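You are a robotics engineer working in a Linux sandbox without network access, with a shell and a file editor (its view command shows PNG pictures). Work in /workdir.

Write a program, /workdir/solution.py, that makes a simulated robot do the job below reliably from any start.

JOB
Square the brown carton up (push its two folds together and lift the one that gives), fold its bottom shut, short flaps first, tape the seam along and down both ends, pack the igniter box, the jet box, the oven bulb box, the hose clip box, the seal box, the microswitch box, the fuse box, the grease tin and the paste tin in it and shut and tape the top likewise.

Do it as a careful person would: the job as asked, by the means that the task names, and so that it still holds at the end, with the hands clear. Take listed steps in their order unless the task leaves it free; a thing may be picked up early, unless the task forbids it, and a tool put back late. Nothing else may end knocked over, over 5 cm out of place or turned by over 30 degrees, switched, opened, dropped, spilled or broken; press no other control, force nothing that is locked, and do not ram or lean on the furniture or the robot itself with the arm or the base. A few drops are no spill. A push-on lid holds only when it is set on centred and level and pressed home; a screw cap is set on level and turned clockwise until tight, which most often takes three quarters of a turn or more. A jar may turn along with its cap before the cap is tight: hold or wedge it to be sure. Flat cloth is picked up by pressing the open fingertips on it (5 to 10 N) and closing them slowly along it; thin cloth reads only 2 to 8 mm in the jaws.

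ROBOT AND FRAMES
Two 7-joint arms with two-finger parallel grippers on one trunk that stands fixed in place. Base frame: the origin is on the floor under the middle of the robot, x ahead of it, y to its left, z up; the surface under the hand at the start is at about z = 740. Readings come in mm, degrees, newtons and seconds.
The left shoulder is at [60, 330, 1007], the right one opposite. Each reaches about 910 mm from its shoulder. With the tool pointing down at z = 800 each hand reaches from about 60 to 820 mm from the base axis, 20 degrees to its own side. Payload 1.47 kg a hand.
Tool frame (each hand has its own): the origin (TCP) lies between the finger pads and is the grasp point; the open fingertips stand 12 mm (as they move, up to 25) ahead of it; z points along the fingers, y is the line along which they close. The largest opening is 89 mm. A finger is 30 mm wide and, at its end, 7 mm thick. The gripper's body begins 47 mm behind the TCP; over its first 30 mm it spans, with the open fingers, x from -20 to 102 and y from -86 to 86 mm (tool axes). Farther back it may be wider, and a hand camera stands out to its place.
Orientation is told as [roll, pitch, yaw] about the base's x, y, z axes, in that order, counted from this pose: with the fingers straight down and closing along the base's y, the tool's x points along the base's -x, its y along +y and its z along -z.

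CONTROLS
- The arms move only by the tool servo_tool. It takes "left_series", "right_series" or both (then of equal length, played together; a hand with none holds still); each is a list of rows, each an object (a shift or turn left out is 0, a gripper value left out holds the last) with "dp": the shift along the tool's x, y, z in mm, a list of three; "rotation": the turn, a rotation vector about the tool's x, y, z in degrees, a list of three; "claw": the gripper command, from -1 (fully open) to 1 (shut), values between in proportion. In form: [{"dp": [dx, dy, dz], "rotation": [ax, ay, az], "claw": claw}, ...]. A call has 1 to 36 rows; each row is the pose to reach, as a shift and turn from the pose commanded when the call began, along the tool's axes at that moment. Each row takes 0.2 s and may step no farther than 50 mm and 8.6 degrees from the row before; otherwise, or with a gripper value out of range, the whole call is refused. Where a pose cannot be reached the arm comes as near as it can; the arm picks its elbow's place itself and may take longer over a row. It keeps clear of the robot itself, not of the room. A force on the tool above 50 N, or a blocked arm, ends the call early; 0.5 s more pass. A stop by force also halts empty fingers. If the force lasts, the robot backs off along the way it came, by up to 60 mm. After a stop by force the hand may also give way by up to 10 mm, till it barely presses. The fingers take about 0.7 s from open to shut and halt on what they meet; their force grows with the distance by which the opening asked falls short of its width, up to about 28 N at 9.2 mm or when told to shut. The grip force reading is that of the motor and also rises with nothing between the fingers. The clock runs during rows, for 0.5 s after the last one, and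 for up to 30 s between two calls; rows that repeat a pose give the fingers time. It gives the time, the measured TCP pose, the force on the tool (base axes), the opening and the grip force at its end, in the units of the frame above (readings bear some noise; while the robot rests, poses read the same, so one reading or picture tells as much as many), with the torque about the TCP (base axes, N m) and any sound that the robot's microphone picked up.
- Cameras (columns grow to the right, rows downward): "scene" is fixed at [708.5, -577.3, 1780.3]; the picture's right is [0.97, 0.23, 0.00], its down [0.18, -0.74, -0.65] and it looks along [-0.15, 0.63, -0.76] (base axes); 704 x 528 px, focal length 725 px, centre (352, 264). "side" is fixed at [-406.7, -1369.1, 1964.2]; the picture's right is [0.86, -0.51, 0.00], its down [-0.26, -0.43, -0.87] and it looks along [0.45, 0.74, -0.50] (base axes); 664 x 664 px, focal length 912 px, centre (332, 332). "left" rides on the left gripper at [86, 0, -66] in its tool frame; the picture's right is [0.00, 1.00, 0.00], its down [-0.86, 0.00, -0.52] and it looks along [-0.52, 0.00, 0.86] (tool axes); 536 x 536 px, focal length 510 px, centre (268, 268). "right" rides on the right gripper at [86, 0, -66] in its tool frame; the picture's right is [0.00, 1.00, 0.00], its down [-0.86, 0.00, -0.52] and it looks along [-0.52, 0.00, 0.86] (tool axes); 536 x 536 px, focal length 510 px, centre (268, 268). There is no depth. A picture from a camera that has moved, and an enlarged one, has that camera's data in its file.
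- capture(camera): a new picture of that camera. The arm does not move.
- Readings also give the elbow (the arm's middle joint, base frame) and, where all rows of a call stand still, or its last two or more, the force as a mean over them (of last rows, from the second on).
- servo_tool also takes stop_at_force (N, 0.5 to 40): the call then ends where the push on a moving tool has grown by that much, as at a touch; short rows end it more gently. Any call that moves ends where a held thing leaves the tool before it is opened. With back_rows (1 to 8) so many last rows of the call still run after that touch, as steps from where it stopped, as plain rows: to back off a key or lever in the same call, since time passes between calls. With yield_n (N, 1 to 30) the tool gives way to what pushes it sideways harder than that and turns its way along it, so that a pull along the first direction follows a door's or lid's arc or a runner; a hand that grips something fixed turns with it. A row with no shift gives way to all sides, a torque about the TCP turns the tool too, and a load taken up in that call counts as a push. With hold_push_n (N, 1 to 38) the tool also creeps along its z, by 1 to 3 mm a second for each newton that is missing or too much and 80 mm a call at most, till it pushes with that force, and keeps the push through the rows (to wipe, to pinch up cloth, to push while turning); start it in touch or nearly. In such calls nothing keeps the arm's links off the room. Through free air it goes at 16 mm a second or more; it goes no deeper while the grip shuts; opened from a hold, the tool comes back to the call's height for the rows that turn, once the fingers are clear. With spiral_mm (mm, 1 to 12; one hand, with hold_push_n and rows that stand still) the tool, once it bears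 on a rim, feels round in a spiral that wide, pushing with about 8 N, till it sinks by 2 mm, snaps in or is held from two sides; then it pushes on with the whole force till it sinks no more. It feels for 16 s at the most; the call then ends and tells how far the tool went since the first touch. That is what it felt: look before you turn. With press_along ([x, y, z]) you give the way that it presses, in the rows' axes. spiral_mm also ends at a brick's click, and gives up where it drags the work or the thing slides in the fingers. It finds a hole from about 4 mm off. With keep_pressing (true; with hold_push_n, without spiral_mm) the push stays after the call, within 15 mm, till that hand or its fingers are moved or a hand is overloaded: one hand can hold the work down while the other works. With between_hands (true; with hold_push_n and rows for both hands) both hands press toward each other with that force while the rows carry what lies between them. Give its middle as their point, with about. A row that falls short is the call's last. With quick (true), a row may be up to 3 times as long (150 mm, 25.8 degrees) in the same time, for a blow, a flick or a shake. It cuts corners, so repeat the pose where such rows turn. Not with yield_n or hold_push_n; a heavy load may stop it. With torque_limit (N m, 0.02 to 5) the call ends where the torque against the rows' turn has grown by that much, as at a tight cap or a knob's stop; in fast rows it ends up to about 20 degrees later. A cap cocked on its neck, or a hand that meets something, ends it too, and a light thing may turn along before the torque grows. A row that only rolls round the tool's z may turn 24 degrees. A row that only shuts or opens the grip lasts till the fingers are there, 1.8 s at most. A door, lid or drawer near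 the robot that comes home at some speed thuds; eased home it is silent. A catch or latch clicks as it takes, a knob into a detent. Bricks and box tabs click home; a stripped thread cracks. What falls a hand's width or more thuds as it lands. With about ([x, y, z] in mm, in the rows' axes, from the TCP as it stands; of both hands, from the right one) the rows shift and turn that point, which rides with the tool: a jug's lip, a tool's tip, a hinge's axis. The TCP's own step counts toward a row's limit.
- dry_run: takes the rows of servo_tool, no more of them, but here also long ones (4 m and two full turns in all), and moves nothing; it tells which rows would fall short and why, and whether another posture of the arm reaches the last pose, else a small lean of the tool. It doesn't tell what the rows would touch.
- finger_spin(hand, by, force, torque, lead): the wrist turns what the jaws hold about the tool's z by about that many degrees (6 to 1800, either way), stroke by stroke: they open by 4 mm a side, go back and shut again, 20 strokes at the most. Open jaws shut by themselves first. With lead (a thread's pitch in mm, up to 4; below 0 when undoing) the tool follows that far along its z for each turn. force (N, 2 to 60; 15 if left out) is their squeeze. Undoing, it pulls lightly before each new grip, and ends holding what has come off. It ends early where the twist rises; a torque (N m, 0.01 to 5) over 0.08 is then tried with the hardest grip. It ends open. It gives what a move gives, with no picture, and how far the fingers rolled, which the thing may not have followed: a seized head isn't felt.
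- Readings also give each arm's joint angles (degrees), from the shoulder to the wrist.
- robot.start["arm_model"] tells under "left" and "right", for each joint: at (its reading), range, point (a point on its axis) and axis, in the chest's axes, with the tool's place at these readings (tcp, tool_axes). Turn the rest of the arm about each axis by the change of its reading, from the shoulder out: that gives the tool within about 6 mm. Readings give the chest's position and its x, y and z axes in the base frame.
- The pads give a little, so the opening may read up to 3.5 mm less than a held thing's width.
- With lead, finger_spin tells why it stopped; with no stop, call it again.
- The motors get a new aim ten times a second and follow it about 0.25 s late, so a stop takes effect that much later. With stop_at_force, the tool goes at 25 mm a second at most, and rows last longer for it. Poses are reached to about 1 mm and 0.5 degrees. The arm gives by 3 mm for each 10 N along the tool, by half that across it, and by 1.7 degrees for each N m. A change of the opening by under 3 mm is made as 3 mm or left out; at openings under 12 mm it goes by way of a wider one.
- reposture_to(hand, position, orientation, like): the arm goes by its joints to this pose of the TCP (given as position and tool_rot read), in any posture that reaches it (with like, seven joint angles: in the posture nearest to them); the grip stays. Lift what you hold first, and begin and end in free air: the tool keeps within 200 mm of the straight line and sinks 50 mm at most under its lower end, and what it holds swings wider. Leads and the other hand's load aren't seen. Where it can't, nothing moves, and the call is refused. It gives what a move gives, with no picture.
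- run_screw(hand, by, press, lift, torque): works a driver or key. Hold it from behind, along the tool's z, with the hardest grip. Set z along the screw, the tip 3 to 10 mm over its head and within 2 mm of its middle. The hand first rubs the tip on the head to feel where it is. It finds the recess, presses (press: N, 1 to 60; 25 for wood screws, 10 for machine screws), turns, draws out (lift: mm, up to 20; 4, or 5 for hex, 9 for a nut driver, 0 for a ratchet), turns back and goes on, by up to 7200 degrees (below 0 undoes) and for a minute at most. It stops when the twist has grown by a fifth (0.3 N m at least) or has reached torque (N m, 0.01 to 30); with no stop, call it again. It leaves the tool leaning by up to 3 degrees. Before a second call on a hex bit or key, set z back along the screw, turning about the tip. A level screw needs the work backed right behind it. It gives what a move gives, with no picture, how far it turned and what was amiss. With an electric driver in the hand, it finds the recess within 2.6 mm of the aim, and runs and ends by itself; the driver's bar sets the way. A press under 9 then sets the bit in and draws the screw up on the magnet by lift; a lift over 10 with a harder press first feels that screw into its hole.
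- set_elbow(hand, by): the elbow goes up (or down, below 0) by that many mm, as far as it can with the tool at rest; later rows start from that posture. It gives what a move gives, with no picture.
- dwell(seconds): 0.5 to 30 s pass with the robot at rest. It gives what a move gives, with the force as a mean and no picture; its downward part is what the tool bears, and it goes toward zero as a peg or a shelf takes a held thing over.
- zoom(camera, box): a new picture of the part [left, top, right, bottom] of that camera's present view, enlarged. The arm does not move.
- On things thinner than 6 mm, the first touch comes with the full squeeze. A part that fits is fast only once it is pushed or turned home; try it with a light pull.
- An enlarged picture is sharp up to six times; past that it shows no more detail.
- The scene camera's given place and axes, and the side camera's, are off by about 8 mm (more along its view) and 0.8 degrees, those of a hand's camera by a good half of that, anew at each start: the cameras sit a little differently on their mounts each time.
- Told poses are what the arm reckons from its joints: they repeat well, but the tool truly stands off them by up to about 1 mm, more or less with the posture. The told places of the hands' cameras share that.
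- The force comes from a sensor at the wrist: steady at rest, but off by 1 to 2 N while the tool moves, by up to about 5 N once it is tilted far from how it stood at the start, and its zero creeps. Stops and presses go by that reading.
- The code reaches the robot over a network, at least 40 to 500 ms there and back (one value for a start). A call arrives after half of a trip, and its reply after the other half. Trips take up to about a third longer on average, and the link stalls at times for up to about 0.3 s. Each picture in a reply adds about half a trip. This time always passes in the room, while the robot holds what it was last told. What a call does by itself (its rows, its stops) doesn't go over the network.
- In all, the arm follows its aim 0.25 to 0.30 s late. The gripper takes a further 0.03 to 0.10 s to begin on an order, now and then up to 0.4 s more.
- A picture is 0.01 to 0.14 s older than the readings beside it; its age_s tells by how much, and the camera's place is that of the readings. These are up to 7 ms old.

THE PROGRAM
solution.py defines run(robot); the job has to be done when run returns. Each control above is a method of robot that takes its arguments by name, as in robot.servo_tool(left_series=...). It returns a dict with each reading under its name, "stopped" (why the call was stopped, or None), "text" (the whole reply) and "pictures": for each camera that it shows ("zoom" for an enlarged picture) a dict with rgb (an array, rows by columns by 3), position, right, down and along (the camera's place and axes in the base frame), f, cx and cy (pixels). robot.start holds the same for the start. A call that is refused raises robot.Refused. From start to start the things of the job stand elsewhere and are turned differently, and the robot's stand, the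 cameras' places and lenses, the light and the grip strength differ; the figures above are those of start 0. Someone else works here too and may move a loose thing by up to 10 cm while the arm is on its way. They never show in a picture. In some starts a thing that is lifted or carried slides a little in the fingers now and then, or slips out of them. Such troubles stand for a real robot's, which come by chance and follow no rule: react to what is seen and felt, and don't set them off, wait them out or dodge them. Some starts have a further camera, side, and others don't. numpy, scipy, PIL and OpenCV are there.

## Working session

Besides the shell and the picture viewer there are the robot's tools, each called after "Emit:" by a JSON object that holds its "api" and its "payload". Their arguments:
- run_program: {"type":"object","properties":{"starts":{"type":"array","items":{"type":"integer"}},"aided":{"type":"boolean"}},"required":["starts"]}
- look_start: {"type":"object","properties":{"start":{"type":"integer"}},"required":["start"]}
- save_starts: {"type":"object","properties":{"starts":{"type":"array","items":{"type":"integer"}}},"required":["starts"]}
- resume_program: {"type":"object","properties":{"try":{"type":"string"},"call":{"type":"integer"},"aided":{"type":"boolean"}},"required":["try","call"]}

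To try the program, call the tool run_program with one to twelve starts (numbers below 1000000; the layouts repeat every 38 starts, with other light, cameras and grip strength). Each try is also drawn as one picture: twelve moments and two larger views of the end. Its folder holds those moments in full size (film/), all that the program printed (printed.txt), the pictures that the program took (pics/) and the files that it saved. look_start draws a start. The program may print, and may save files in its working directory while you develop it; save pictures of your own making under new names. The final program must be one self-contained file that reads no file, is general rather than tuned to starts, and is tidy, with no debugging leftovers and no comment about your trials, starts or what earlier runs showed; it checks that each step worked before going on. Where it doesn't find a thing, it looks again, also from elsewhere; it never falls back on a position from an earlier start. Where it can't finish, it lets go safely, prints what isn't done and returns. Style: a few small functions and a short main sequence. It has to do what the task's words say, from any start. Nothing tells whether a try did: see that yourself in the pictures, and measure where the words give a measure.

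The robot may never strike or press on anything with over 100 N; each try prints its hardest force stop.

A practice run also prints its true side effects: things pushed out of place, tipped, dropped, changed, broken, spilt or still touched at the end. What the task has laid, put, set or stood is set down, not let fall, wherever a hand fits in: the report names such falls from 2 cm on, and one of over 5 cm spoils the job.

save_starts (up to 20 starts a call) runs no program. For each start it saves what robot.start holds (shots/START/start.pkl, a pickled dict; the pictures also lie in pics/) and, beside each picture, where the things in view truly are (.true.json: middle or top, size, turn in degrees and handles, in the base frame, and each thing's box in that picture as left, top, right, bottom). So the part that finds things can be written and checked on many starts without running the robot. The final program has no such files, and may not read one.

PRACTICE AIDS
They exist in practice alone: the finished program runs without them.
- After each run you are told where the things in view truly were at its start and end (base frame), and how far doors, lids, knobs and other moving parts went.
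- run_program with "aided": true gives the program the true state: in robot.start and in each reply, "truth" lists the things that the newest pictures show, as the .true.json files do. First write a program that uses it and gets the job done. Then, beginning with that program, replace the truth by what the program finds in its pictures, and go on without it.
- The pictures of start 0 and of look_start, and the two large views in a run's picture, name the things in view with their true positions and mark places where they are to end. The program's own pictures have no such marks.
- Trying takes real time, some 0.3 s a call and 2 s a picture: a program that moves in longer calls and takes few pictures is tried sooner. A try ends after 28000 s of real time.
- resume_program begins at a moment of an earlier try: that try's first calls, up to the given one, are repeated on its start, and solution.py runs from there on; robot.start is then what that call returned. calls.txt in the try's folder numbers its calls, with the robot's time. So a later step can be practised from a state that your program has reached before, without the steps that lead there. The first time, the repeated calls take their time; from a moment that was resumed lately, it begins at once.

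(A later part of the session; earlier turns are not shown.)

```bash
cd /workdir && cat src/p5.py
```

```text
# ---------------------------------------------------------------- packing

TRANSIT = TABLE + 250

# An obstacle that stands on the table. It is rounded by radius, and leans away from the robot by slant mm a mm.
Solid = collections.namedtuple("Solid", "x y yaw half_x half_y height radius slant", defaults=(0, 0))


class Piece:
    """An item as it lies: its width, length and height, its place, and the height on which it stands."""

    def __init__(self, name, size, place, floor=0):
        self.name, self.size, self.place, self.floor = name, size, vec(*place), floor
        self.round = "tin" in name and size == ITEMS[name].size
        self.rolling = "tin" in name and not self.round
        self.grip_height = size[2] - (26 if self.rolling else 14)

    def moved(self, place, floor=0):
        return Piece(self.name, self.size, place, floor)

    def lies(self):
        """The item standing, on its side and on its end."""
        width, length, height = ITEMS[self.name].size
        sizes = [(width, length, height), (height, length, width), (height, width, length)]
        return [Piece(self.name, size, self.place, self.floor) for size in dict.fromkeys(sizes)]

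    def shape(self):
        width, length, height = self.size
        if self.round:
            prisms = [drum(0, width / 2, 21), drum(23 * Z, width / 2, height - 23)]
        elif self.rolling:
            prisms = [drum(-width / 2 * Z, length / 2, width)[..., ::-1] + height / 2 * Z]
        else:
            prisms = [slab(vec(-width / 2, -length / 2, 0), width * X, length * Y, height * Z)]
        return [prism + self.floor * Z for prism in prisms]

    def solid(self):
        width, length, height = self.size
        radius = width / 2 * self.round
        return Solid(*self.place, width / 2 - radius, length / 2 - radius, self.floor + height, radius)


@functools.lru_cache
def hand_points(width):
    """Points all through a hand that is opened to width, in its tool frame."""
    half, end, knuckle = width / 2, tip(width), np.interp(width, [0, 44, 58, 89], [51, 71, 76, 86])
    finger = np.r_[block((-15, 15), (half, half + 7), (end - 9, end), 8),
                   block((-15, 15), (half, half + 13), (end - 40, end - 9), 8),
                   block((-15, 15), (half, knuckle), (-75, -45), 40)]
    return np.r_[finger, finger * (1, -1, 1), block((-38, 38), (-51, 51), (-330, -85), 40),
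                 block((-58, 0), (-25, 25), (-125, -85), 60), block((0, 110), (-20, 20), (-103, -68), 40)]


def gaps(points, obstacles):
    """How far each point stays from the nearest obstacle."""
    x, y, yaw, half_x, half_y, height, radius, slant = np.array(obstacles).T[..., None]
    dx, dy, dz = points[:, 0] - x - slant * (points[:, 2] - TABLE), points[:, 1] - y, points[:, 2] - TABLE
    u, v = abs(dx * cos(yaw) + dy * sin(yaw)) - half_x, abs(dy * cos(yaw) - dx * sin(yaw)) - half_y
    aside = np.hypot(u.clip(0), v.clip(0)) + np.maximum(u, v).clip(None, 0) - radius
    return np.maximum(aside, dz - height).min(0)


class Grasp:
    """The left hand round an item, with its camera turned by side from the item's width, and leaning toward it."""

    def __init__(self, piece, side, lean=0, play=13):
        self.side, self.lean, self.play = side, lean, play
        self.size = piece.size[side % 180 == 0]
        self.direct = lean == 0 and self.size == piece.size[1]
        camera = heading(piece.place[2] + side)
        self.pose = placed(put((piece.grip_height + abs(lean) / 8) * Z, piece.place),
                           axes(camera * sin(lean) - Z * cos(lean), camera), tip(self.size) * Z)

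    def on(self, piece):
        return Grasp(piece, self.side, self.lean, self.play)

    def room(self, obstacles):
        """How far the hand stays from all obstacles, up to 10 mm; far below 0 where the arm cannot take the pose."""
        twisted, outward = swing_twist("left", self.pose)
        distance = np.linalg.norm((self.pose[0] - SHOULDER["left"])[:2])
        straight_wrist = self.pose[1][:, 2] @ heading(outward) > sin(distance / 9 - 35)
        if stretch("left", shifted(self.pose, 40 * Z)) > REACH or abs(twisted[6] - outward) > 140 or straight_wrist:
            return -1000
        return min(10, gaps(self.pose[0] + hand_points(self.size + self.play) @ self.pose[1].T, obstacles).min())


def best_grasp(piece, obstacles):
    """The roomiest grasp, by preference one that is upright and on the item's length, as the carton needs it."""
    grasps = [Grasp(piece, side, lean, play) for side in range(0, 360, 30 if piece.round else 90)
              for lean in range(-24, 45, 4) for play in (13, 8)]
    return max(grasps, key=lambda g: min(g.room(obstacles), 6) + 3 * g.direct + g.play / 2.5 - abs(g.lean) / 20)


def free_place(piece, grasp, obstacles, ground):
    """Where an item held in an awkward grasp can be set down and taken anew; ground outlines safe table."""
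    spots = block((300, 800), (-100, 600), (TABLE, TABLE), 20)[::2]
    spots = spots[[cv2.pointPolygonTest(ground, spot[:2], True) > 12 for spot in spots]]
    best = -np.inf, piece
    appeal = gaps(spots, obstacles).clip(None, 75) - np.linalg.norm(spots[:, :2] - (580, piece.place[1]), axis=1) / 10
    for spot in spots[np.argsort(-appeal)][:120]:
        for yaw in piece.place[2] + np.array(sorted(range(-180, 180, 30), key=abs)):
            there = piece.moved((*spot[:2], yaw))
            if abs(np.cross(unit(spot - SHOULDER["left"]), grasp.on(there).pose[1][:, 2])[2]) > 0.3:
                continue    # a lean to the side would twist the arm
            room = min(grasp.on(there).room(obstacles), max(Grasp(there, side).room(obstacles) for side in (0, 180)),
                       gaps(spot[None], obstacles)[0] - 36)
            if room >= 10:
                return there
            best = max(best, (room, there), key=lambda pair: pair[0])
    say("poor free place", best[0])  #D
    return best[1]


def slot_pose(box, piece):
    """The left hand's pose that stands an item, placed in the carton's frame, there; tilted to clear the rim."""
    (a, c, _), length = piece.place, piece.size[1]
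    camera, roll, pitch = -box.c if c > 20 else box.c, 0.28 * a, 9 * (abs(c) < 20 and piece.floor < 20)
    rotation = turned(box.c, -roll) @ axes(camera * sin(pitch) - Z * cos(pitch), camera)
    return placed(box.at(a, c, piece.floor + length / 2 * sin(abs(roll)) + pitch / 3), rotation,
                  (tip(length) + piece.grip_height) * Z)


def free_slot(piece, packed):
    """The item in its slot, in the carton's frame. Where something lies in the slot, another is chosen."""
    (width, length, height), own = piece.size, ITEMS[piece.name].slot
    solids = [Solid(0, 0, 0, LONG, WIDE, 2 * CARD)] + [other.solid() for other in packed]
    sole, best = block((-length / 2, length / 2), (-width / 2, width / 2), (TABLE, TABLE), 6), (np.inf,)
    for a, c in [own, *itertools.product(range(-48, 49, 6), (-47, -40, -33, -12, -6, 0, 6, 12, 33, 40, 47))]:
        heights = np.max([solid.height * (gaps(sole + (a, c, 0), [solid]) < 1) for solid in solids], 0)
        there, top = piece.moved((a, c, 90), heights.max()), heights.max() + height
        firm = cv2.pointPolygonTest(cv2.convexHull(np.float32(sole[heights > there.floor - 5, :2])), (0, 0), True)
        pose = slot_pose(Carton(np.zeros(3), FLAT), there)
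        room = gaps(pose[0] + hand_points(length) @ pose[1].T, solids).min()
        cost = (np.hypot(a - own[0], c - own[1]) / 10 + there.floor / 5 + 4 * max(0, 5 - firm) + 2 * max(0, -room)
                + 10 * max(0, top - 80))
        if cost < best[0] - 3:
            best = cost, there
    if tuple(best[1].place[:2]) != own: say("  other slot", piece.name, best[1].place[:2], round(best[1].floor), round(best[0]))  #D
    return best[1]


def way_over(start, goal, box, obstacles):
    """The stations from one pose of the left hand to another. The way is low, and enters the carton from its left."""
    def over(point, rotation, height):
        return above(dict(left=(point * (1, 1, 0), rotation)), start[0][2] + height)

    loaded = np.r_[hand_points(44), block((-35, 35), (-35, 35), (0, start[0][2] - TABLE), 70)]
    gate, rest = over(*goal, 70), [dict(left=goal)]
    if box.covers(goal[0]):
        a = (goal[0] - box.at(0, 0, 0)) @ box.a
        gate, rest[:0] = over(box.at(a, -250, 0), goal[1], 70), [over(box.at(a, -190, 0), goal[1], 168), over(*goal, 168)]
    for detour in ([], *([over(box.at(a, -250, 0), start[1], 70)] for a in (-100, -230))):
        way = [over(*start, 70), *detour, gate]
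        if all(gaps(p + loaded @ r.T, obstacles).min() > 0 for p, r in route(way[0], way[1:], 30, 10)["left"]):
            return way + rest
    say("  high way")  #D
    return [over(*start, 215), over(*goal, 215), dict(left=goal)]


def pick_up(bot, grasp):
    bot.move(dict(left=shifted(grasp.pose, 32 * Z)), step=20, widths=dict(left=grasp.size + grasp.play))
    bot.approach(dict(left=grasp.pose), newtons=6)
    bot.grip("left", grasp.size - 5)
    log(bot, f"picked {bot.opening('left')} {bot.last['left_grasp_force']}")  #D
    if abs(bot.opening("left") - grasp.size) > 2.5:
        bot.grip("left", grasp.size + grasp.play)
        raise Trouble("the fingers did not close on the item")
    bot.carrying = "left"
    bot.move(dict(left=shifted(grasp.pose, 40 * Z)), step=12)


def lower(bot, stations):
    """Carries an item through the stations and down till it stands; tells how far above the last one that is."""
    goal = stations[-1]["left"]
    drop(bot, stations)  #D
    bot.move(*stations[:-1], dict(left=shifted(goal, 60 * Z)), step=22)
    bot.move(dict(left=shifted(goal, -4 * Z)), step=5, stop_at_force=3)
    log(bot, f"  down {bot.pose('left')[0][2] - goal[0][2]:.0f} {bot.opening('left')}")  #D
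    return bot.pose("left")[0][2] - goal[0][2]


def release(bot, opening):
    bot.carrying = None
    bot.grip("left", opening)
    bot.move(dict(left=shifted(bot.aim["left"], 45 * Z)), step=20)


def find_item(view, guesses, reach, swing):
    """The best match among guessed pieces, as its score and the piece where it is. The first guess is favoured."""
    found = []
    for guess in guesses:
        match = view.find(guess.shape(), ITEMS[guess.name].colour, guess.place, reach, swing * (not guess.round))
        found.append((match.score - 0.06 * bool(found), guess.moved(match.place, guess.floor)))
    best = max(found, key=lambda pair: pair[0])
    judge(best[1].name, Match(best[0], best[1].place), None if best[1].size == ITEMS[best[1].name].size else (0, best[1].size))  #D
    return best


def find_inside(bot, box, name, packed):
    """The item where it has fallen into the carton, in the carton's frame; or None."""
    spots, focus = block((-95, 95), (-60, 60), (40, 40), 4), LENS + 360 * SIGHT
    for twist in (-60, 110):
        rotation = turned(Z, bearing(box.at(0, 0, 0) - SHOULDER["left"]) + twist) @ axes(X * sin(20) - Z * cos(20), X)
        bot.fly(dict(left=eased("left", placed(box.at(0, 0, 30), rotation, focus), focus)), widths=dict(left=89))
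        view = bot.look("left")
        patches = cv2.GaussianBlur(view.coloured(ITEMS[name].colour), (0, 0), 12)
        shares = view.sample(patches[None], 0, view.project(put(spots, box.place)), 0)
        say("  inside", name, shares.max().round(2), spots[shares.argmax()].round())  #D
        spot = spots[shares.argmax()] * (1, 1, 0)
        floor = max([2 * CARD] + [other.solid().height for other in packed if gaps(spot + TABLE * Z[None], [other.solid()]) < 0])
        score, seen = find_item(view, Piece(name, ITEMS[name].size, (*put(spot, box.place)[:2], 0), floor).lies(), 30, 90)
        if shares.max() > 0.5 and score > SURE["item"]:
            return seen.moved((seen.place - box.place) @ turned(Z, box.place[2]), floor)
        if shares.max() > 0.65:     # it leans on something
            return Piece(name, (50, 50, 48), spot, floor)


def find_board(picture, flat):
    """The light board that leans back behind the carton."""
    view = View(picture, np.zeros(5))
    points = block(flat.place[0] + vec(150, 360), flat.place[1] + vec(-120, 140), (TABLE, TABLE), 3)[::2]
    light = view.sample(view.rgb.min(2)[None], 0, view.project(points), 0).reshape(-1, len(np.unique(points[:, 0])))
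    light = np.median(light, 0)
    foot = points[int(np.argmax(light > (light.min() + light.max()) / 2)), 0]
    return Solid(foot + 290, flat.place[1] - 200, 0, 300, 405, 280, slant=0.55)


def carton_solids(box):
    body, flaps = Solid(*box.place, HALF_LONG + 5, HALF_WIDE + 5, 182), Solid(*box.place, HALF_LONG + 5, 150, 150)
    return [body, flaps] if box.form.upper == SPREAD else [body]


class Packer:
    """Knows where each item is: among the pieces on the table, or among those packed, in the carton's frame."""

    def __init__(self, bot, box, flat, board):
        self.bot, self.flat, self.pieces, self.packed = bot, flat, {}, []
        self.bounds, self.spread = [board], carton_solids(box.with_flaps(SPREAD))
        self.survey(box)
        corners = [flat.at(a, c, 0)[:2] for a in (-126, 126) for c in (-185, 0)]
        self.ground = cv2.convexHull(np.float32(corners + [piece.place[:2] for piece in self.pieces.values()]))
        self.bounds += [Solid(500, max(465, self.ground[..., 1].max() + 72) + 500, 0, 900, 500, 900),   # the wall
                        Solid(self.ground[..., 0].min() - 580, 0, 0, 500, 900, 1)]                      # beyond the table

    def waiting(self):
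        return [name for name in ITEMS if all(piece.name != name for piece in self.packed)]

    def missing(self):
        return [name for name in self.waiting() if name not in self.pieces]

    def survey(self, box):
        """Looks over the table round the carton till no item is missing."""
        for distance, twist, lies, doubt in ((430, -70, 1, 0), (400, -120, 3, 0), (480, -25, 3, 0.05)):
            for forward, leftward in ((-60, 300), (200, 300), (200, 90), (-130, 120), (320, 280), (20, 140)):
                if not self.missing():
                    return
                guess = vec(np.clip(self.flat.place[0] + forward, 430, 800), min(400, self.flat.place[1] + leftward), 0)
                view = watch(self.bot, "left", put(15 * Z, guess), distance, twist)
                view.barred = self.bounds + carton_solids(box)[:1]
                found = [find_item(view, Piece(name, ITEMS[name].size, guess).lies()[:lies], 170, 90) for name in self.missing()]
                for score, piece in sorted(found, key=lambda pair: -pair[0]):
                    in_view = np.linalg.norm(view.project(put(15 * Z, piece.place)) - view.centre) < 225
                    alone = all(np.hypot(*(piece.place - other.place)[:2]) > 25 for other in self.pieces.values())
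                    if score > SURE["item"] - doubt and in_view and alone:
                        self.pieces[piece.name] = piece

    def look_closer(self, name):
        """Measures an item and its neighbours from above it; tells whether it lies as was thought."""
        view, before = self.bot.look("left"), self.pieces[name]
        view.barred = self.bounds
        for other in list(self.pieces.values()):
            if other is not before and np.hypot(*(other.place - before.place)[:2]) < 90:
                score, seen = find_item(view, [other], 6, 5)
                self.pieces[other.name] = seen if score > SURE["item"] else other
        score, seen = find_item(view, [before], 10, 10)
        if score < SURE["item"]:
            score, seen = find_item(view, before.lies(), 90, 90)
        self.pieces[name], change = seen, seen.place - before.place
        same = seen.size == before.size and np.hypot(*change[:2]) < 12 and abs(wrap(change[2], 180)) < 12
        if score < SURE["item"] - 0.2 * same:
            raise Trouble(f"the {name} is no longer where it was")
        return same

    def stuck(self, box):
        """Looks for the missing items; returns those that spread flaps hide or keep the hand from."""
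        if self.missing() and self.missing()[0] == self.waiting()[0]:
            self.packed += filter(None, [find_inside(self.bot, box, self.missing()[0], self.packed)])
        self.survey(box)
        near = [piece for piece in self.pieces.values() if gaps(put(0 * Z, piece.place)[None], self.spread) < 100]
        return self.missing() + [piece.name for piece in near if best_grasp(piece, self.spread).room(self.spread) < 0]

    def move(self, box, name):
        """Takes an item to its slot, or to a free place if it cannot go straight in."""
        bot, piece = self.bot, self.pieces[name]
        obstacles = carton_solids(box) + self.bounds + [other.solid() for other in self.pieces.values() if other is not piece]
        grasp = best_grasp(piece, obstacles)
        say(name, "side", grasp.side, "lean", grasp.lean, "play", grasp.play, "room %.0f" % grasp.room(obstacles))  #D
        inward = grasp.direct and box.form.upper == SPREAD
        there = free_slot(piece, self.packed) if inward else free_place(piece, grasp, obstacles + self.spread, self.ground)
        goal = slot_pose(box, there) if inward else grasp.on(there).pose
        bot.fly(above(dict(left=grasp.pose), TRANSIT), dict(left=grasp.pose), *way_over(grasp.pose, goal, box, obstacles),
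                widths=dict(left=grasp.size + grasp.play))
        bot.move(above(dict(left=grasp.pose), TABLE + 150))
        if self.look_closer(name):
            grasp = grasp.on(self.pieces.pop(name))
            stations = way_over(grasp.pose, goal, box, obstacles)
            pick_up(bot, grasp)
            short = lower(bot, stations)
            if inward and short > 12:   # something lies in the slot: the item goes back
                self.packed.append(Piece("", (*piece.size[:2], there.floor + short), there.place))
                lower(bot, [*stations[-2::-1], dict(left=grasp.pose)])
                release(bot, grasp.size + grasp.play)
                raise Trouble(f"the {name} did not go into its slot")
            release(bot, grasp.size + (5 if inward else grasp.play))
            if inward:
                self.packed.append(there)
            else:
                self.pieces[name] = there
        bot.lift("left", height=TRANSIT)
```

```bash
cd /workdir && awk '/== stage 4/,/== stage 5/' runs/064_start44/log.txt | tail -4 | cut -c1-220; awk '/== stage 5/,0' runs/064_start44/log.txt | sed -E 's/ERR-\S+ //g' | cut -c1-230 | head -50; grep "== stage" runs/064_start44/log.txt | cut -c1-200
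```

```text
  in grease tin [-7. -2. 37.] (-7, -1) 0
  in paste tin [  8. -46.  41.] (10, -47) 6
   see 71 carton ((0, -61), (90, 90)) 0.94 err 2.1 -0.1 1.3
== stage 5 at 1390.3
== stage 5 at 1390.3
#1410 STOP F -2,1,3 | 2,1,2 right_t=73 left_t=69 right_wall=87 left_wall=87 back_t=-61 -5, -31]/0 5, -33]/0 (545, 56, 792, -6, 90) left hand out of reach, approached as far as the arm can: row 15 (row 15: the arm would meet the ot
#1410 TROUBLE the left hand could not reach its goal F -2,1,3 | 2,1,2 right_t=73 left_t=69 right_wall=87 left_wall=87 back_t=-61 (545, 56, 792, -6, 90) left hand out of reach, approached as far as the arm can: row 15 (row 15: the 
#1414 STOP F 0,-0,-0 | 0,2,0 right_t=45 right_wall=87 back_t=-61 front_t=-60 left_t=33 0, 101]/0 (545, 56, 792, -6, 90) left hand out of reach, approached as far as the arm can: row 5 (row 5: the arm would meet the other arm; shor
   see 72 carton ((89, -61), (90, 90)) 0.90 err 2.4 0.2 1.5
   see 72 carton ((0, -61), (90, 90)) 0.78 err -0.6 0.8 0.2
#1446 holding F 0,0,-0 | 0,2,0 back_t=-61 back_wall=93 right_t=34 left_t=34 (545, 56, 792, -6, 90) stopped in row 27 (right hand): the force on the tool changed by as much as was asked; the commanded pose now lies on the row's lin
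#1457 tucked F 1,2,0 | -0,2,-1 front_t=-30 left_t=32 right_t=34 back_wall=93 (539, -1, 792, -5, 90)
#1459 tuck rest F 0,1,0 | 0,2,-1 front_t=-30 left_t=32 right_t=34 back_t=-61 (539, -1, 792, -5, 90)
#1478 long F 1,1,-1 | -1,0,-1 front_t=-35 left_t=32 right_t=34 back_wall=93 back_t=-64 (537, -6, 792, -4, 90)
#1478 TROUBLE the long flaps are not under the fingers F 1,1,-1 | -1,0,-1 front_t=-35 left_t=32 right_t=34 back_wall=93 back_t=-64 (537, -6, 792, -4, 90)
   see 73 carton ((90, 46), (90, 90)) 0.80 err -0.5 -1.7 -1.7
   see 73 carton ((89, -61), (90, 90)) 0.87 err -1.7 1.3 -1.2
#1508 holding F 0,0,-0 | 1,2,1 back_t=-64 back_wall=93 right_t=34 left_t=33 (536, -7, 792, -4, 90) stopped in row 27 (right hand): the force on the tool changed by as much as was asked; the commanded pose now lies on the row's lin
#1520 tucked F 1,2,-0 | -0,1,-1 front_t=-30 left_t=32 right_t=33 back_wall=93 (531, -63, 792, -3, 90)
#1522 tuck rest F 0,1,-0 | -0,1,-1 front_t=-30 left_t=32 right_t=33 back_t=-64 (531, -63, 792, -3, 90)
#1541 long F 0,1,0 | -1,-0,-1 front_t=-32 left_t=32 right_t=33 back_wall=93 back_t=-65 (531, -65, 793, -3, 90)
#1541 TROUBLE the long flaps are not under the fingers F 0,1,0 | -1,-0,-1 front_t=-32 left_t=32 right_t=33 back_wall=93 back_t=-65 (531, -65, 793, -3, 90)
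   see 74 carton ((90, 46), (90, 90)) 0.81 err -2.2 -0.9 -0.4
   see 74 carton ((89, -61), (90, 90)) 0.92 err -0.9 1.2 -1.8
#1571 holding F 1,0,-0 | -0,1,-1 back_t=-65 back_wall=93 right_t=33 left_t=33 (531, -69, 792, -4, 90) stopped in row 27 (right hand): the force on the tool changed by as much as was asked; the commanded pose now lies on the row's 
#1582 tucked F -0,4,0 | -2,0,1 front_t=-22 right_t=32 left_t=32 back_wall=93 (523, -116, 793, 0, 90)
#1584 tuck rest F 0,2,-0 | -0,2,-1 front_t=-22 right_t=32 left_t=32 back_t=-65 (523, -117, 793, 0, 90)
#1603 long F 0,1,-0 | -1,0,-1 front_t=-31 right_t=32 left_t=32 back_wall=93 back_t=-65 (522, -125, 793, 0, 90)
#1603 TROUBLE the long flaps are not under the fingers F 0,1,-0 | -1,0,-1 front_t=-31 right_t=32 left_t=32 back_wall=93 back_t=-65 (522, -125, 793, 0, 90)
   see 75 carton ((90, 46), (90, 90)) 0.69 err -2.1 60.0 -0.9
   see 75 carton ((89, -61), (90, 90)) 0.96 err -1.0 0.4 -2.4
#1617 TROUBLE FINAL the carton did not take the form that it should have F 0,-0,-1 | -0,2,-1 back_t=-65 left_t=32 right_t=32 back_wall=93 front_t=-40 (521, -125, 792, 0, 90)
== stage 0 at 35.4
== stage 1 at 163.3
== stage 2 at 240.6
== stage 3 at 816.1
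== stage 4 at 909.0
== stage 5 at 1390.3
```

```bash
cd /workdir && cat src/p3.py
```

```text
# ---------------------------------------------------------------- the carton

class Carton:
    """The carton in some form and place. In its frame a runs toward the robot and c across to the right."""

    def __init__(self, place, form):
        self.place, self.form = place, form
        self.a, self.c = heading(place[2]), heading(place[2] + 90)
        self.top = BOTTOM_UP if form.lower == OPEN else UPRIGHT
        self.middle = HALF_LONG if form.stand == "on end" else self.top - HIGH / 2 - CARD / 2

    def at(self, a, c, height):
        return put(vec(a, c, height), self.place)

    def covers(self, point):
        offset = vec(*(point - self.place)[:2], 0)
        return abs(offset @ self.a) < HALF_LONG and abs(offset @ self.c) < HALF_WIDE

    def with_flaps(self, upper):
        return Carton(self.place, self.form._replace(upper=upper))


def find_carton(bot, *guesses, doubt=0):
    """Which of the guessed cartons is there, and where exactly. The first has to match better by doubt."""
    for twist, distance in ((100, 450), (40, 500), (-70, 520), (100, 600)):
        view = watch(bot, "left", guesses[0].at(0, 0, guesses[0].middle + 30), distance, twist)
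        matches = [view.find(carton_shape(guess.form), TAN, guess.place, 120, 24) for guess in guesses]
        for match, guess in zip(matches, guesses): judge("carton", match, guess.form)  #D
        best = int(np.argmax([match.score - doubt * (match is matches[0]) for match in matches]))
        if CHEAT: return cheat(bot, guesses[0], matches[0])  #D
        if matches[best].score > SURE["carton"]:
            return Carton(matches[best].place, guesses[best].form)
    raise Trouble("the carton was not found in the form that it should have")


def work(bot, box, goal, step, *details):
    """Does a step that should make the carton into goal; looks whether it did, and tries again if not."""
    for _ in range(3):
        doubt = 0
        try:
            step(bot, box, goal, *details)
        except Trouble as trouble:
            print(f"{step.__name__}: {trouble}")
            log(bot, f"TROUBLE {trouble}")  #D
            bot.back_off()
            doubt = 0.1
        bot.park("right")
        box = find_carton(bot, goal, box, doubt=doubt)
        if box.form == goal.form:
            return box
    raise Trouble("the carton did not take the form that it should have")


def square_up(bot, flat, _):
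    """Pushes the folds together till the carton opens, bends it past square and stands it on a short wall."""
    def folds(left, right, left_tilt, right_tilt, depth):
        corner = vec(-15, 0, tip(36) - depth)
        return dict(left=placed(left, leaning(flat.c, left_tilt), corner),
                    right=placed(right, leaning(-flat.c, right_tilt), corner))

    def level(gap, height, tilt=0):
        return folds(flat.at(0, -gap / 2, height), flat.at(0, gap / 2, height), tilt, tilt, 0)

    def bent(foot, long_slope, short_slope, left_tilt, right_tilt):
        left = flat.at(0, foot - LONG * cos(long_slope), 5 + LONG * sin(long_slope))
        right = flat.at(0, foot + WIDE * cos(short_slope), 5 + WIDE * sin(short_slope))
        squeeze = 3 * unit(right - left)
        return folds(left + squeeze, right - squeeze, left_tilt, right_tilt, 14)

    bot.fly(above(level(290, 0), TABLE + 250), level(382, 3, -8), level(305, 100), bent(-100, 75, 53, 10, 30),
            bent(-65, 82, 7, 15, 18), widths=dict(left=36, right=36))
    bot.move(level(290, 64))
    bot.move(level(290, 18, -8), level(386, 18, -8), level(382, 18, -8), step=6)    # this makes room for the fingers
    bot.approach(level(382, 3, -8))
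    log(bot, "at folds")  #D
    bot.move(level(368, 2, -6), level(353, 2), level(353, 79), level(305, 102), step=6)
    log(bot, "popped")  #D
    bot.move(level(305, 88), step=4)        # the carton meets the table, and the fingers slide farther down the folds
    log(bot, "sunk")  #D
    bot.move(bent(0, 35, 55, 0, 0), bent(-45, 55, 60, 10, 15), bent(-100, 75, 53, 10, 30), step=10)
    bot.wait(8)
    log(bot, "bent")  #D
    bot.move(bent(-75, 88, 38, 10, 30), step=8)
    log(bot, "38")  #D
    bot.move(bent(-65, 88, 20, 15, 28), step=8)
    log(bot, "20")  #D
    bot.move(bent(-65, 82, 7, 15, 18), step=8)
    log(bot, "stood")  #D
    bot.move(dict(left=shifted(bot.aim["left"], -45 * flat.c - 12 * Z), right=shifted(bot.aim["right"], 45 * flat.c)), step=3)
    log(bot, "off")  #D
    bot.lift(*HANDS)


def clasp(point, across, roll, gap):
    """Both hands' poses with the fingertips on the long walls, rolled about the line between them."""
    down, corner = turned(across, roll) @ -Z, vec(-15, 0, tip(72))
    return {hand: placed(point - (HALF_WIDE + gap) * inward, leaning(inward, 31, down), corner)
            for hand, inward in (("left", across), ("right", -across))}


def tumble(bot, start, end, a, up, least):
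    """Lifts the carton between the hands, rolls it a quarter turn away from the robot and sets it down.

    a and up tell where the hands take it, from the middle of its walls; they begin rolled by least or more."""
    first, last = start.at(a, 0, start.middle + up), end.at(-up, 0, end.middle + a)
    top = [vec(*point[:2], TABLE + 210) for point in (first, last)]
    roll = next((roll for roll in range(least, 75, 2) if all(
        stretch(hand, pose) < REACH for hand, pose in clasp(top[1], end.c, roll - 90, 30).items())), 75)
    beside, clear = clasp(first, start.c, roll, 30), clasp(last, end.c, roll - 90, 18)
    path = [clasp(top[0] + k * (top[1] - top[0]), unit(start.c + k * (end.c - start.c)), roll - 90 * k, -6)
            for k in np.linspace(0, 1, 19)]
    bot.fly(above(beside), beside, clasp(first, start.c, roll, -6), *path, clear, above(clear), widths=dict(left=72, right=72))
    bot.approach(beside)
    bot.move(clasp(first, start.c, roll, -6), step=5)
    log(bot, f"clasped {roll}")  #D
    bot.move(*path, clasp(last + 15 * Z, end.c, roll - 90, -6), step=15)
    log(bot, "rolled")  #D
    bot.move(clasp(last, end.c, roll - 90, -6), step=4)
    log(bot, "down")  #D
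    bot.move(clear, step=6)
    bot.lift(*HANDS)


def shift(bot, start, end):
    """Takes the carton between the hands and sets it down a little aside."""
    def both(box, gap, up=0):
        return clasp(box.at(0, 0, box.middle + 25 + up), box.c, 15, gap)

    bot.fly(above(both(start, 30)), both(start, 30), both(end, 18), widths=dict(left=72, right=72))
    bot.approach(both(start, 30))
    bot.move(both(start, -6), both(start, -6, 6), both(end, -6, 6), step=5, turn=3)
    log(bot, "shifted")  #D
    bot.move(both(end, -6), both(end, 18), step=5)
    bot.lift(*HANDS)


def fold_short_flaps(bot, box, _):
    """Folds both short flaps in at once: so far past level that they spring back to level, or till they meet an item."""
    hinge, reach, past = LONG / 2 + CARD / 2, 50, 62

    def both(a, height):
        return {hand: eased(hand, placed(box.at(end * a, 0, box.top - 4 + height), axes(-Z, end * box.a), tip(0) * Z))
                for hand, end in (("left", 1), ("right", -1))}

    arc = [both(hinge + 17 - reach * sin(angle), reach * cos(angle)) for angle in (-15, 0, 20, 40, 60)]
    deep = both(hinge - 15 - reach * cos(past), -reach * sin(past))
    bot.fly(above(arc[0], TABLE + box.top + 125), arc[0], deep, widths=dict(left=0, right=0))
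    bot.approach(arc[0])
    bot.move(*arc[1:], both(70, 4), step=6)
    bot.move(both(70, -30), deep, step=5, stop_at_force=8 if box.form.lower == SHUT else 35)
    bot.wait(6)
    log(bot, "short")  #D
    bot.move(both(70, 30), both(110, 100), step=10)
    bot.lift(*HANDS)
    log(bot, "short rest")  #D


def fold_long_flaps(bot, box, goal):
    """Folds both long flaps inward, so far that they spring back to the goal's angle."""
    def both(angle, away=0):
        poses = {}
        for hand, outward in (("left", -box.c), ("right", box.c)):
            flap, rotation = Z * cos(angle) - outward * sin(angle), leaning(-outward, 30)
            point = 50 * flap if angle > -30 else FLAP * flap + 20 * rotation[:, 2]     # a low flap rides on the shank
            point = box.at(0, 0, box.top - CARD / 2) + (HALF_WIDE - CARD / 2 + away) * outward + point
            poses[hand] = placed(point + 2 * (outward * cos(angle) + Z * sin(angle)), rotation, vec(-15, 0, tip(0)))
        return poses

    angles = np.linspace(box.form.upper[1] - 17, 20 + 1.35 * goal.form.upper[1], 10)
    stroke = [both(angles[0], 20 if angles[0] < -30 else 5), *map(both, angles)]
    high = above(stroke[0], TABLE + box.top + 125)
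    bot.fly(high, stroke[0], stroke[-1], widths=dict(left=0, right=0))
    if box.form.lower == SHUT and goal.form.upper == HALF_SHUT:
        tuck(bot, box, [dict(left=poses["left"]) for poses in stroke[:9]])
        bot.move(dict(right=high["right"]), widths=dict(right=0))
        for poses in stroke[:9]:
            poses["left"] = bot.aim["left"]
    bot.approach(stroke[0])
    bot.move(*stroke[1:], step=6)
    bot.wait(4)
    log(bot, "long")  #D
    if goal.form.upper == HALF_SHUT and min(bot.force(hand)[2] for hand in HANDS) < 5:
        raise Trouble("the long flaps are not under the fingers")
    bot.lift(*HANDS)
    log(bot, "long rest")  #D


def tuck(bot, box, stroke):
    """Holds the short flaps down, which items may have kept high, while the left hand folds its flap over their edges."""
    high, low = (dict(right=eased("right", placed(box.at(0, 30, box.top + height), axes(-Z, box.c), tip(89) * Z)))
                 for height in (125, -32))
    bot.move(high, step=25, widths=dict(right=89))
    bot.move(low, step=5, stop_at_force=9)
    log(bot, "holding")  #D
    bot.approach(stroke[0])
    bot.move(*stroke[1:], step=6)
    log(bot, "tucked")  #D
    bot.move(high, step=15)
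    log(bot, "tuck rest")  #D


def spread_long_flaps(bot, box, _):
    """Bends both long flaps outward, so that a hand fits into the carton."""
    def both(out, height):
        return {hand: eased(hand, placed(box.at(0, side * (WIDE / 2 + out), UPRIGHT + height),
                                         leaning(-side * box.c, 15), tip(0) * Z))
                for hand, side in (("left", -1), ("right", 1))}

    bot.fly(above(both(-30, 110)), both(42, -14), widths=dict(left=0, right=0))
    bot.move(both(-30, 110))
    bot.approach(both(-30, 52))
    bot.move(both(-5, 50), both(15, 40), both(32, 22), both(42, 0), both(42, -14), step=6)
    bot.wait(5)
    log(bot, "spread")  #D
    bot.move(both(42, 0), both(30, 30), both(10, 100), step=10)
    bot.lift(*HANDS)
    log(bot, "spread rest")  #D
```

```bash
cd /workdir && grep -E "^#14(10|14) " runs/064_start44/log.txt | cut -c1-900; sed -n '1396,1416p' runs/064_start44/calls.txt | cut -c1-200
```

```text
#1410 STOP F -2,1,3 | 2,1,2 right_t=73 left_t=69 right_wall=87 left_wall=87 back_t=-61 ERR-l[63, -5, -31]/0 ERR-r[-63, 5, -33]/0 (545, 56, 792, -6, 90) left hand out of reach, approached as far as the arm can: row 15 (row 15: the arm would meet the other arm; short by 4.0 mm and 0.0 degrees)
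#1410 TROUBLE the left hand could not reach its goal F -2,1,3 | 2,1,2 right_t=73 left_t=69 right_wall=87 left_wall=87 back_t=-61 (545, 56, 792, -6, 90) left hand out of reach, approached as far as the arm can: row 15 (row 15: the arm would meet the other arm; short by 4.0 mm and 0.0 degrees)
#1414 STOP F 0,-0,-0 | 0,2,0 right_t=45 right_wall=87 back_t=-61 front_t=-60 left_t=33 ERR-l[0, 0, 101]/0 (545, 56, 792, -6, 90) left hand out of reach, approached as far as the arm can: row 5 (row 5: the arm would meet the other arm; short by 20.0 mm and 0.0 degrees)
```

```bash
cd /workdir && cat src/p1.py
```

```text
"""Square a flat carton up, shut and tape its bottom, pack nine things in it, shut and tape its top."""
import collections
import contextlib
import functools
import itertools

import cv2
import numpy as np
from scipy.ndimage import gaussian_filter1d, map_coordinates
from scipy.optimize import least_squares
from scipy.spatial.transform import Rotation as Rot

X, Y, Z = np.eye(3)
TABLE = 740.0
CLEAR = TABLE + 305                     # a hand this high passes over everything
DOWN = np.diag([-1.0, 1.0, -1.0])       # the tool's axes at roll = pitch = yaw = 0
HANDS = ("left", "right")
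SHOULDER = {"left": np.array([60.0, 330, 1007]), "right": np.array([60.0, -330, 1007])}
WRIST, WRIST_OFFSET = 247.0, 76.0       # from the TCP back to the wrist, and from there aside to the forearm
REACH = 632.0                           # from the shoulder to the forearm's end, with the elbow still bent


class Trouble(Exception):
    """A step did not work."""


class Slipped(Trouble):
    """What a hand carried has left it."""


# ---------------------------------------------------------------- geometry

def vec(*values):
    return np.array(values, float)


def unit(v):
    return np.asarray(v, float) / np.linalg.norm(v)


def cos(degrees):
    return np.cos(np.radians(degrees))


def sin(degrees):
    return np.sin(np.radians(degrees))


def turned(axis, degrees):
    return Rot.from_rotvec(unit(axis) * degrees, degrees=True).as_matrix()


def heading(degrees):
    return vec(cos(degrees), sin(degrees), 0)


def bearing(v):
    return np.degrees(np.arctan2(v[1], v[0]))


def wrap(angle, period=360):
    return (angle + period / 2) % period - period / 2


def block(xs, ys, zs, spacing):
    spans = [np.linspace(*span, int(np.ptp(span) / spacing) + 2) for span in (xs, ys, zs)]
    return np.stack(np.meshgrid(*spans), -1).reshape(-1, 3)


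def axes(z, x):
    """Tool axes with the fingers along z and the camera on the side x."""
    z = unit(z)
    x = unit(x - z * (x @ z))
    return np.c_[x, np.cross(z, x), z]


def leaning(inward, tilt, down=-Z):
    """Tool axes with the fingers tilted toward inward and the camera on the outer side."""
    return axes(down * cos(tilt) + inward * sin(tilt), -inward)


def tip(width):
    """How far the fingertips stand ahead of the TCP at an opening."""
    return np.interp(width, [0, 30, 44, 58, 75, 89], [24.5, 24.3, 23, 21, 17, 12])


def placed(point, rotation, local):
    """The pose that brings a point of the tool to a point of the room."""
    return point - rotation @ local, rotation


def shifted(pose, by):
    return pose[0] + by, pose[1]


def apart(one, other):
    """How far two poses differ, in mm plus five for each degree."""
    return np.linalg.norm(one[0] - other[0]) + 5 * np.degrees(Rot.from_matrix(one[1].T @ other[1]).magnitude())


def stretch(hand, pose):
    """How far the arm has to stretch for a pose."""
    arm = pose[0] - WRIST * pose[1][:, 2] - SHOULDER[hand]
    return np.hypot(arm @ pose[1][:, 2], np.linalg.norm(np.cross(arm, pose[1][:, 2])) - WRIST_OFFSET)


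def eased(hand, pose, pivot=tip(0) * Z):
    """The pose, tilted about a point of the tool toward the shoulder as far as the arm's reach needs."""
    point = pose[0] + pose[1] @ pivot
    axis = np.cross(pose[1] @ (pivot + WRIST * Z), point - SHOULDER[hand])
    for tilt in range(60):
        tilted = placed(point, turned(axis, tilt) @ pose[1], pivot)
        if stretch(hand, tilted) < REACH:
            break
    return tilted


def above(poses, height=CLEAR):
    return {hand: eased(hand, (vec(*p[:2], max(height, p[2])), r)) for hand, (p, r) in poses.items()}


def swing_twist(hand, pose):
    """A pose as position, swing away from straight down and twist of the wrist from its middle."""
    position, rotation = pose
    axis = np.cross(-Z, rotation[:, 2])
    swing = axis / max(np.linalg.norm(axis), 1e-9) * np.arccos(np.clip(-rotation[2, 2], -1, 1))
    camera = bearing(Rot.from_rotvec(-swing).apply(rotation[:, 0]))
    outward = bearing(position - WRIST * rotation[:, 2] - SHOULDER[hand])
    return np.r_[position, np.degrees(swing), outward + wrap(camera - outward)], outward


def straight(hand, start, goal, seventh=0):
    """Both ends of a straight move, with the twist counted so that the last joint (now at seventh) stays in range."""
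    (a, outward), (b, _) = swing_twist(hand, start), swing_twist(hand, goal)
    twist = seventh * (1 if hand == "left" else -1)
    if min(abs(twist), abs(a[6] - outward)) > 130:
        a[6] = outward + twist + wrap(a[6] - outward - twist)
    if apart((0, start[1]), (0, goal[1])) < 80:
        b[6] = a[6] + wrap(b[6] - a[6])
    return a, b


def route(start, goals, step, turn, seventh=None):
    """Lists of poses, by hand, that lead straight through the goals at step mm and turn degrees a row."""
    paths = {hand: [] for hand in goals[0]}
    for goal in goals:
        ends = {hand: straight(hand, start[hand], goal[hand], seventh[hand] if seventh else 0) for hand in paths}
        count = max(max(np.linalg.norm((b - a)[:3]) / step, (np.linalg.norm((b - a)[3:6]) + abs(b[6] - a[6])) / turn)
                    for a, b in ends.values())
        for hand, (a, b) in ends.items():
            paths[hand] += [(v[:3], Rot.from_rotvec(v[3:6], degrees=True).as_matrix() @ turned(Z, v[6] + 180) @ DOWN)
                            for v in np.linspace(a, b, int(count) + 2)[1:]]
        start, seventh = goal, None
    return paths


# ---------------------------------------------------------------- motion

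class Arm:
    """An arm's kinematics, to foresee the postures through which its controller will take it."""

    def __init__(self, hand, model, chest):
        self.hand, self.side = hand, 1 if hand == "left" else -1
        self.at, self.limits, self.axes = (np.array(model[key]) for key in ("at", "range", "axis"))
        self.points = np.array([*model["point"], model["tcp"]]) + chest
        self.tool = Rot.from_matrix(np.array(model["tool_axes"]).T).as_matrix()

    def chain(self, joints):
        """A point on each joint's axis and last the TCP, the joints' axes, and the tool's axes."""
        frames = [np.eye(3)]
        for turn in Rot.from_rotvec(self.axes * (joints - self.at)[:, None], degrees=True).as_matrix():
            frames.append(frames[-1] @ turn)
        links = np.einsum("kij,kj->ki", frames[1:], np.diff(self.points, axis=0))
        return (np.cumsum([self.points[0], *links], axis=0), np.einsum("kij,kj->ki", frames[1:], self.axes),
                frames[-1] @ self.tool)

    def reach(self, joints, pose, rounds=6):
        """The joint angles that the least motion leads to, and by how many mm they miss the pose."""
        for _ in range(rounds):
            points, shafts, tool = self.chain(joints)
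            error = np.r_[(pose[0] - points[7]) / 300, Rot.from_matrix(pose[1] @ tool.T).as_rotvec()]
            if np.linalg.norm(error) < 0.002:
                break
            rates = np.c_[np.cross(shafts, points[7] - points[:7]) / 300, shafts]
            change = np.degrees(rates @ np.linalg.solve(rates.T @ rates + 0.0003 * np.eye(6), error))
            joints = joints + change * min(1, 20 / abs(change).max())
        return joints, 300 * np.linalg.norm(error)

    def strain(self, joints, up=0 * Z):
        """Grows as a joint nears its stop, the elbow folds up, sinks or sticks out, or the tool's direction up tips over."""
        points, _, tool = self.chain(joints)
        out = points[3, 1] - 345 if self.hand == "left" else (-470 - points[3, 1]) / 2
        margin = np.minimum(joints - self.limits[:, 0], self.limits[:, 1] - joints).min()
        return max(0, 4 * (12 - margin), 10 * (joints[3] - 168), out, (1120 - points[3, 2]) / 2, -30 - 150 * (tool @ up)[2])

    def way(self, now, goal, step):
        """Postures that lead from now to goal without the hand sinking. A wrist that turns over is held straight."""
        stages, lowest = [now, goal], min(self.chain(joints)[0][7, 2] for joints in (now, goal)) - 10
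        if abs(now[4] - goal[4]) > 100:
            stages[1:1] = [np.r_[joints[:5], 10, joints[6]] for joints in stages]
        for first, last in zip(stages, stages[1:]):
            for joints in np.linspace(first, last, int((abs(last - first) / (1, 1, 1, 1, 1, 1, 3)).max() / step) + 2)[1:]:
                while self.chain(joints)[0][7, 2] < lowest and joints[3] > 60:
                    joints[3] -= 4
                yield joints

    def strains(self, first, path):
        """The strains along a path. It is run several times with a jitter, for a straight wrist may turn either way."""
        noise = np.random.default_rng(0)
        for jitter in (0, 1, 1, 1):
            joints, straightest = first, 90
            for pose in path:
                before, (joints, miss) = joints, self.reach(joints + noise.normal(0, jitter, 7), pose)
                straightest = min(straightest, joints[5])
                yield max(5 * (miss - 1), self.strain(joints), (abs(joints - before).max() - 15) / 2)
            if straightest > 25:
                return

    def posture(self, now, path, up):
        """The posture at the path's first pose from which the arm follows the rest with the least strain."""
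        twisted, outward = swing_twist(self.hand, path[0])
        best = np.inf, now
        for (fifth, sixth), inward in itertools.product([(0, 60), (0, -30), (110, 40), (-110, 40)], [0, 25, -25, 50, -50, 75]):
            seed = vec(inward - self.side * outward, 20, -inward, 100, fifth, sixth,
                       wrap(self.side * (twisted[6] - outward) - fifth))
            first = self.reach(seed, path[0], 30)[0]
            cost, twist = 0, (abs(first[2]) + abs(first[4])) / 20
            for strain in itertools.chain((self.strain(joints, up) for joints in self.way(now, first, 20)),
                                          self.strains(first, path)):
                cost = max(cost, strain + twist)
                if cost > best[0]:
                    break
            best = min(best, (cost, first), key=lambda pair: pair[0])
            if best[0] < 4:
                break
        if best[0] > 25: say("strain", self.hand, round(best[0]), best[1].round())  #D
        return best[1]


class Bot:
    """Keeps track of both hands' commanded poses and moves them in the base frame."""

    def __init__(self, robot):
        self.robot, self.heard, self.width, self.carrying = robot, "", {}, None
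        self.last = robot.start
        if "arm_model" not in self.last: import pickle; self.last = dict(robot.dwell(seconds=0.5), arm_model=pickle.loads(MODEL))  #D
        self.arms = {hand: Arm(hand, self.last["arm_model"][hand], self.last["chest position"]) for hand in HANDS}
        self.aim, self.gains = {hand: self.pose(hand) for hand in HANDS}, dict.fromkeys(HANDS, 1)
        self.mounts = {hand: calibrate(robot.start["pictures"][hand], self.pose(hand)) for hand in HANDS} if not RESUME else {}

    def pose(self, hand):
        rotation = Rot.from_euler("xyz", self.last[hand + "_tool_rot"], degrees=True).as_matrix()
        return vec(*self.last[hand + "_position"]), rotation @ DOWN

    def joints(self, hand):
        return vec(*self.last[hand + "_joint angles"])

    def force(self, hand):
        return vec(*self.last[hand + "_wrist_force"])

    def opening(self, hand):
        return self.last[hand + "_grip_width"]

    def note(self, reply):
        self.last = reply
        if "heard" in reply["text"] and set(reply["text"].split("heard:")[1].split("\n")[0].replace(",", " ").split()) - {"rip"}: log(self, "SOUND")  #D
        self.heard += " ".join(line for line in reply["text"].splitlines() if "heard" in line)

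    def wait(self, seconds):
        self.note(self.robot.dwell(seconds=seconds))

    def look(self, hand):
        reply = self.robot.capture(camera=hand)
        keep(self, hand, reply)  #D
        return View(reply["pictures"][hand], self.mounts[hand], self.gains[hand])

    def rows(self, hand, path):
        position, rotation = self.aim[hand]
        claw = {"claw": float(np.clip(1 - self.width[hand] / 44.5, -1, 1))} if hand in self.width else {}
        return [dict(dp=(rotation.T @ (p - position)).tolist(),
                     rotation=Rot.from_matrix(rotation.T @ r).as_rotvec(degrees=True).tolist(), **claw)
                for p, r in path]

    def play(self, paths, **options):
        """Plays equally long lists of poses. Returns at a touch that was asked for; other stops raise Trouble."""
        first, count = 0, len(next(iter(paths.values())))
        while first < count:
            part = {hand: path[first:first + 36] for hand, path in paths.items()}
            before = self.last, dict(self.aim)  #D
            resting = {hand: self.pose(hand) for hand in HANDS if hand not in part}
            self.note(self.robot.servo_tool(**{hand + "_series": self.rows(hand, part[hand]) for hand in part}, **options))
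            stopped = self.last["stopped"]
            record(self, before, part)  #D
            if (stopped and "as was asked" not in stopped) or "of reach" in self.last["text"]: log(self, "STOP")  #D
            for hand in resting if stopped else ():     # a stop also takes the push out of a resting hand
                paths, self.aim[hand] = {**paths, hand: [self.aim[hand]] * count}, resting[hand]
            for hand, path in part.items():
                miss = np.linalg.norm(self.pose(hand)[0] - path[-1][0]) * (hand + " hand out of reach" in self.last["text"])
                self.aim[hand] = self.pose(hand) if stopped or miss > 3 else path[-1]
                stopped = stopped or (miss > 9 and f"the {hand} hand could not reach its goal")
            if not stopped:
                first += 36
            elif "as was asked" in stopped:
                return
            else:
                self.stop(stopped)
                first += int(np.argmin([sum(apart(self.aim[hand], part[hand][row]) for hand in part)
                                        for row in range(min(36, count - first))]))

    def stop(self, reason):
        """Raises what a stop means. It means nothing if empty fingers merely left what they had pressed on."""
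        if "left the tool" not in reason:
            raise Trouble(reason)
        if self.carrying and self.last[self.carrying + "_grasp_force"] < 3 or f"{self.carrying} hand" in reason:
            self.carrying = None
            raise Slipped(reason)

    def move(self, *goals, step=40, turn=7, widths=None, **options):
        """Goes straight through the goals, each a dict of poses by hand, at step mm and turn degrees a row."""
        self.width.update(widths or {})
        self.play(route(self.aim, goals, step, turn, {hand: self.joints(hand)[6] for hand in HANDS}), **options)

    def approach(self, *goals, newtons=8, **options):
        """A move on which nothing should be in the way."""
        self.move(*goals, step=5, stop_at_force=newtons, **options)
        if self.last["stopped"]:
            raise Trouble("something was in the hand's way")

    def grip(self, hand, width):
        self.width[hand] = width
        self.play({hand: [self.aim[hand]] * 3})

    def lift(self, *hands, height=CLEAR):
        self.move(above({hand: self.aim[hand] for hand in hands}, height), step=25)

    def press(self, hand, toward, newtons, unloaded, give):
        """Moves the hand along toward till it pushes that hard; returns how far it went. give is in mm a newton."""
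        total = 0.0
        for _ in range(6):
            missing = newtons + (self.force(hand) - unloaded) @ toward
            if abs(missing) < 0.1 * newtons:
                return total
            total += give * missing
            self.move({hand: shifted(self.aim[hand], give * missing * toward)}, step=3)
            if hand == "right": log(self, f"  press {total:.1f}")  #D
        if abs(newtons + (self.force(hand) - unloaded) @ toward) > 0.4 * newtons:
            raise Trouble(f"the {hand} hand did not meet the carton")
        return total

    def fly(self, goal, *later, widths=None):
        """Goes by the joints from one high pose to another, into a posture that suits the later goals too."""
        for hand, path in route(goal, (goal, *later), 25, 5).items():
            arm, now = self.arms[hand], self.joints(hand)
            up = GUN_GRIP[2] * (self.carrying == hand == "right")
            for joints in arm.way(now, arm.posture(now, path, up), 45):
                points, _, tool = arm.chain(joints)
                self.reposture(hand, (points[7], tool), joints)
        self.move(goal, widths=widths)

    def reposture(self, hand, pose, joints):
        orientation = Rot.from_matrix(pose[1] @ DOWN).as_euler("xyz", degrees=True)
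        try:
            self.note(self.robot.reposture_to(hand=hand, position=pose[0].tolist(), orientation=orientation.tolist(),
                                              like=joints.tolist()))
        except self.robot.Refused as refusal:
            say("refused", hand, joints.round(), self.joints(hand), refusal)  #D
            return
        self.aim[hand] = pose
        if self.last["stopped"]:
            self.aim = {hand: self.pose(hand) for hand in HANDS}
            self.stop(self.last["stopped"])

    def let_go(self):
        """Sets down what a hand carries, right where it is, and backs off."""
        hand, self.carrying = self.carrying, None
        if hand:
            with contextlib.suppress(Trouble):
                self.move({hand: shifted(self.aim[hand], (TABLE - self.aim[hand][0][2]) * Z)}, step=5, stop_at_force=4)
                self.grip(hand, self.opening(hand) + 8)
        self.back_off()

    def back_off(self):
        """Draws both hands back along their fingers and lifts them, as far as they will go."""
        low = {hand: shifted(pose, -40 * pose[1][:, 2]) for hand, pose in self.aim.items() if pose[0][2] < CLEAR}
        with contextlib.suppress(Trouble):
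            self.move(low or self.aim, step=10)
        for hand in HANDS:
            with contextlib.suppress(Trouble):
                self.lift(hand)

    def park(self, *hands):
        """Lifts the hands and takes them aside."""
        with contextlib.suppress(Trouble):
            self.lift(*hands)
        self.fly({hand: (vec(450, 300 if hand == "left" else -330, CLEAR + 40), axes(-Z, X)) for hand in hands})
```

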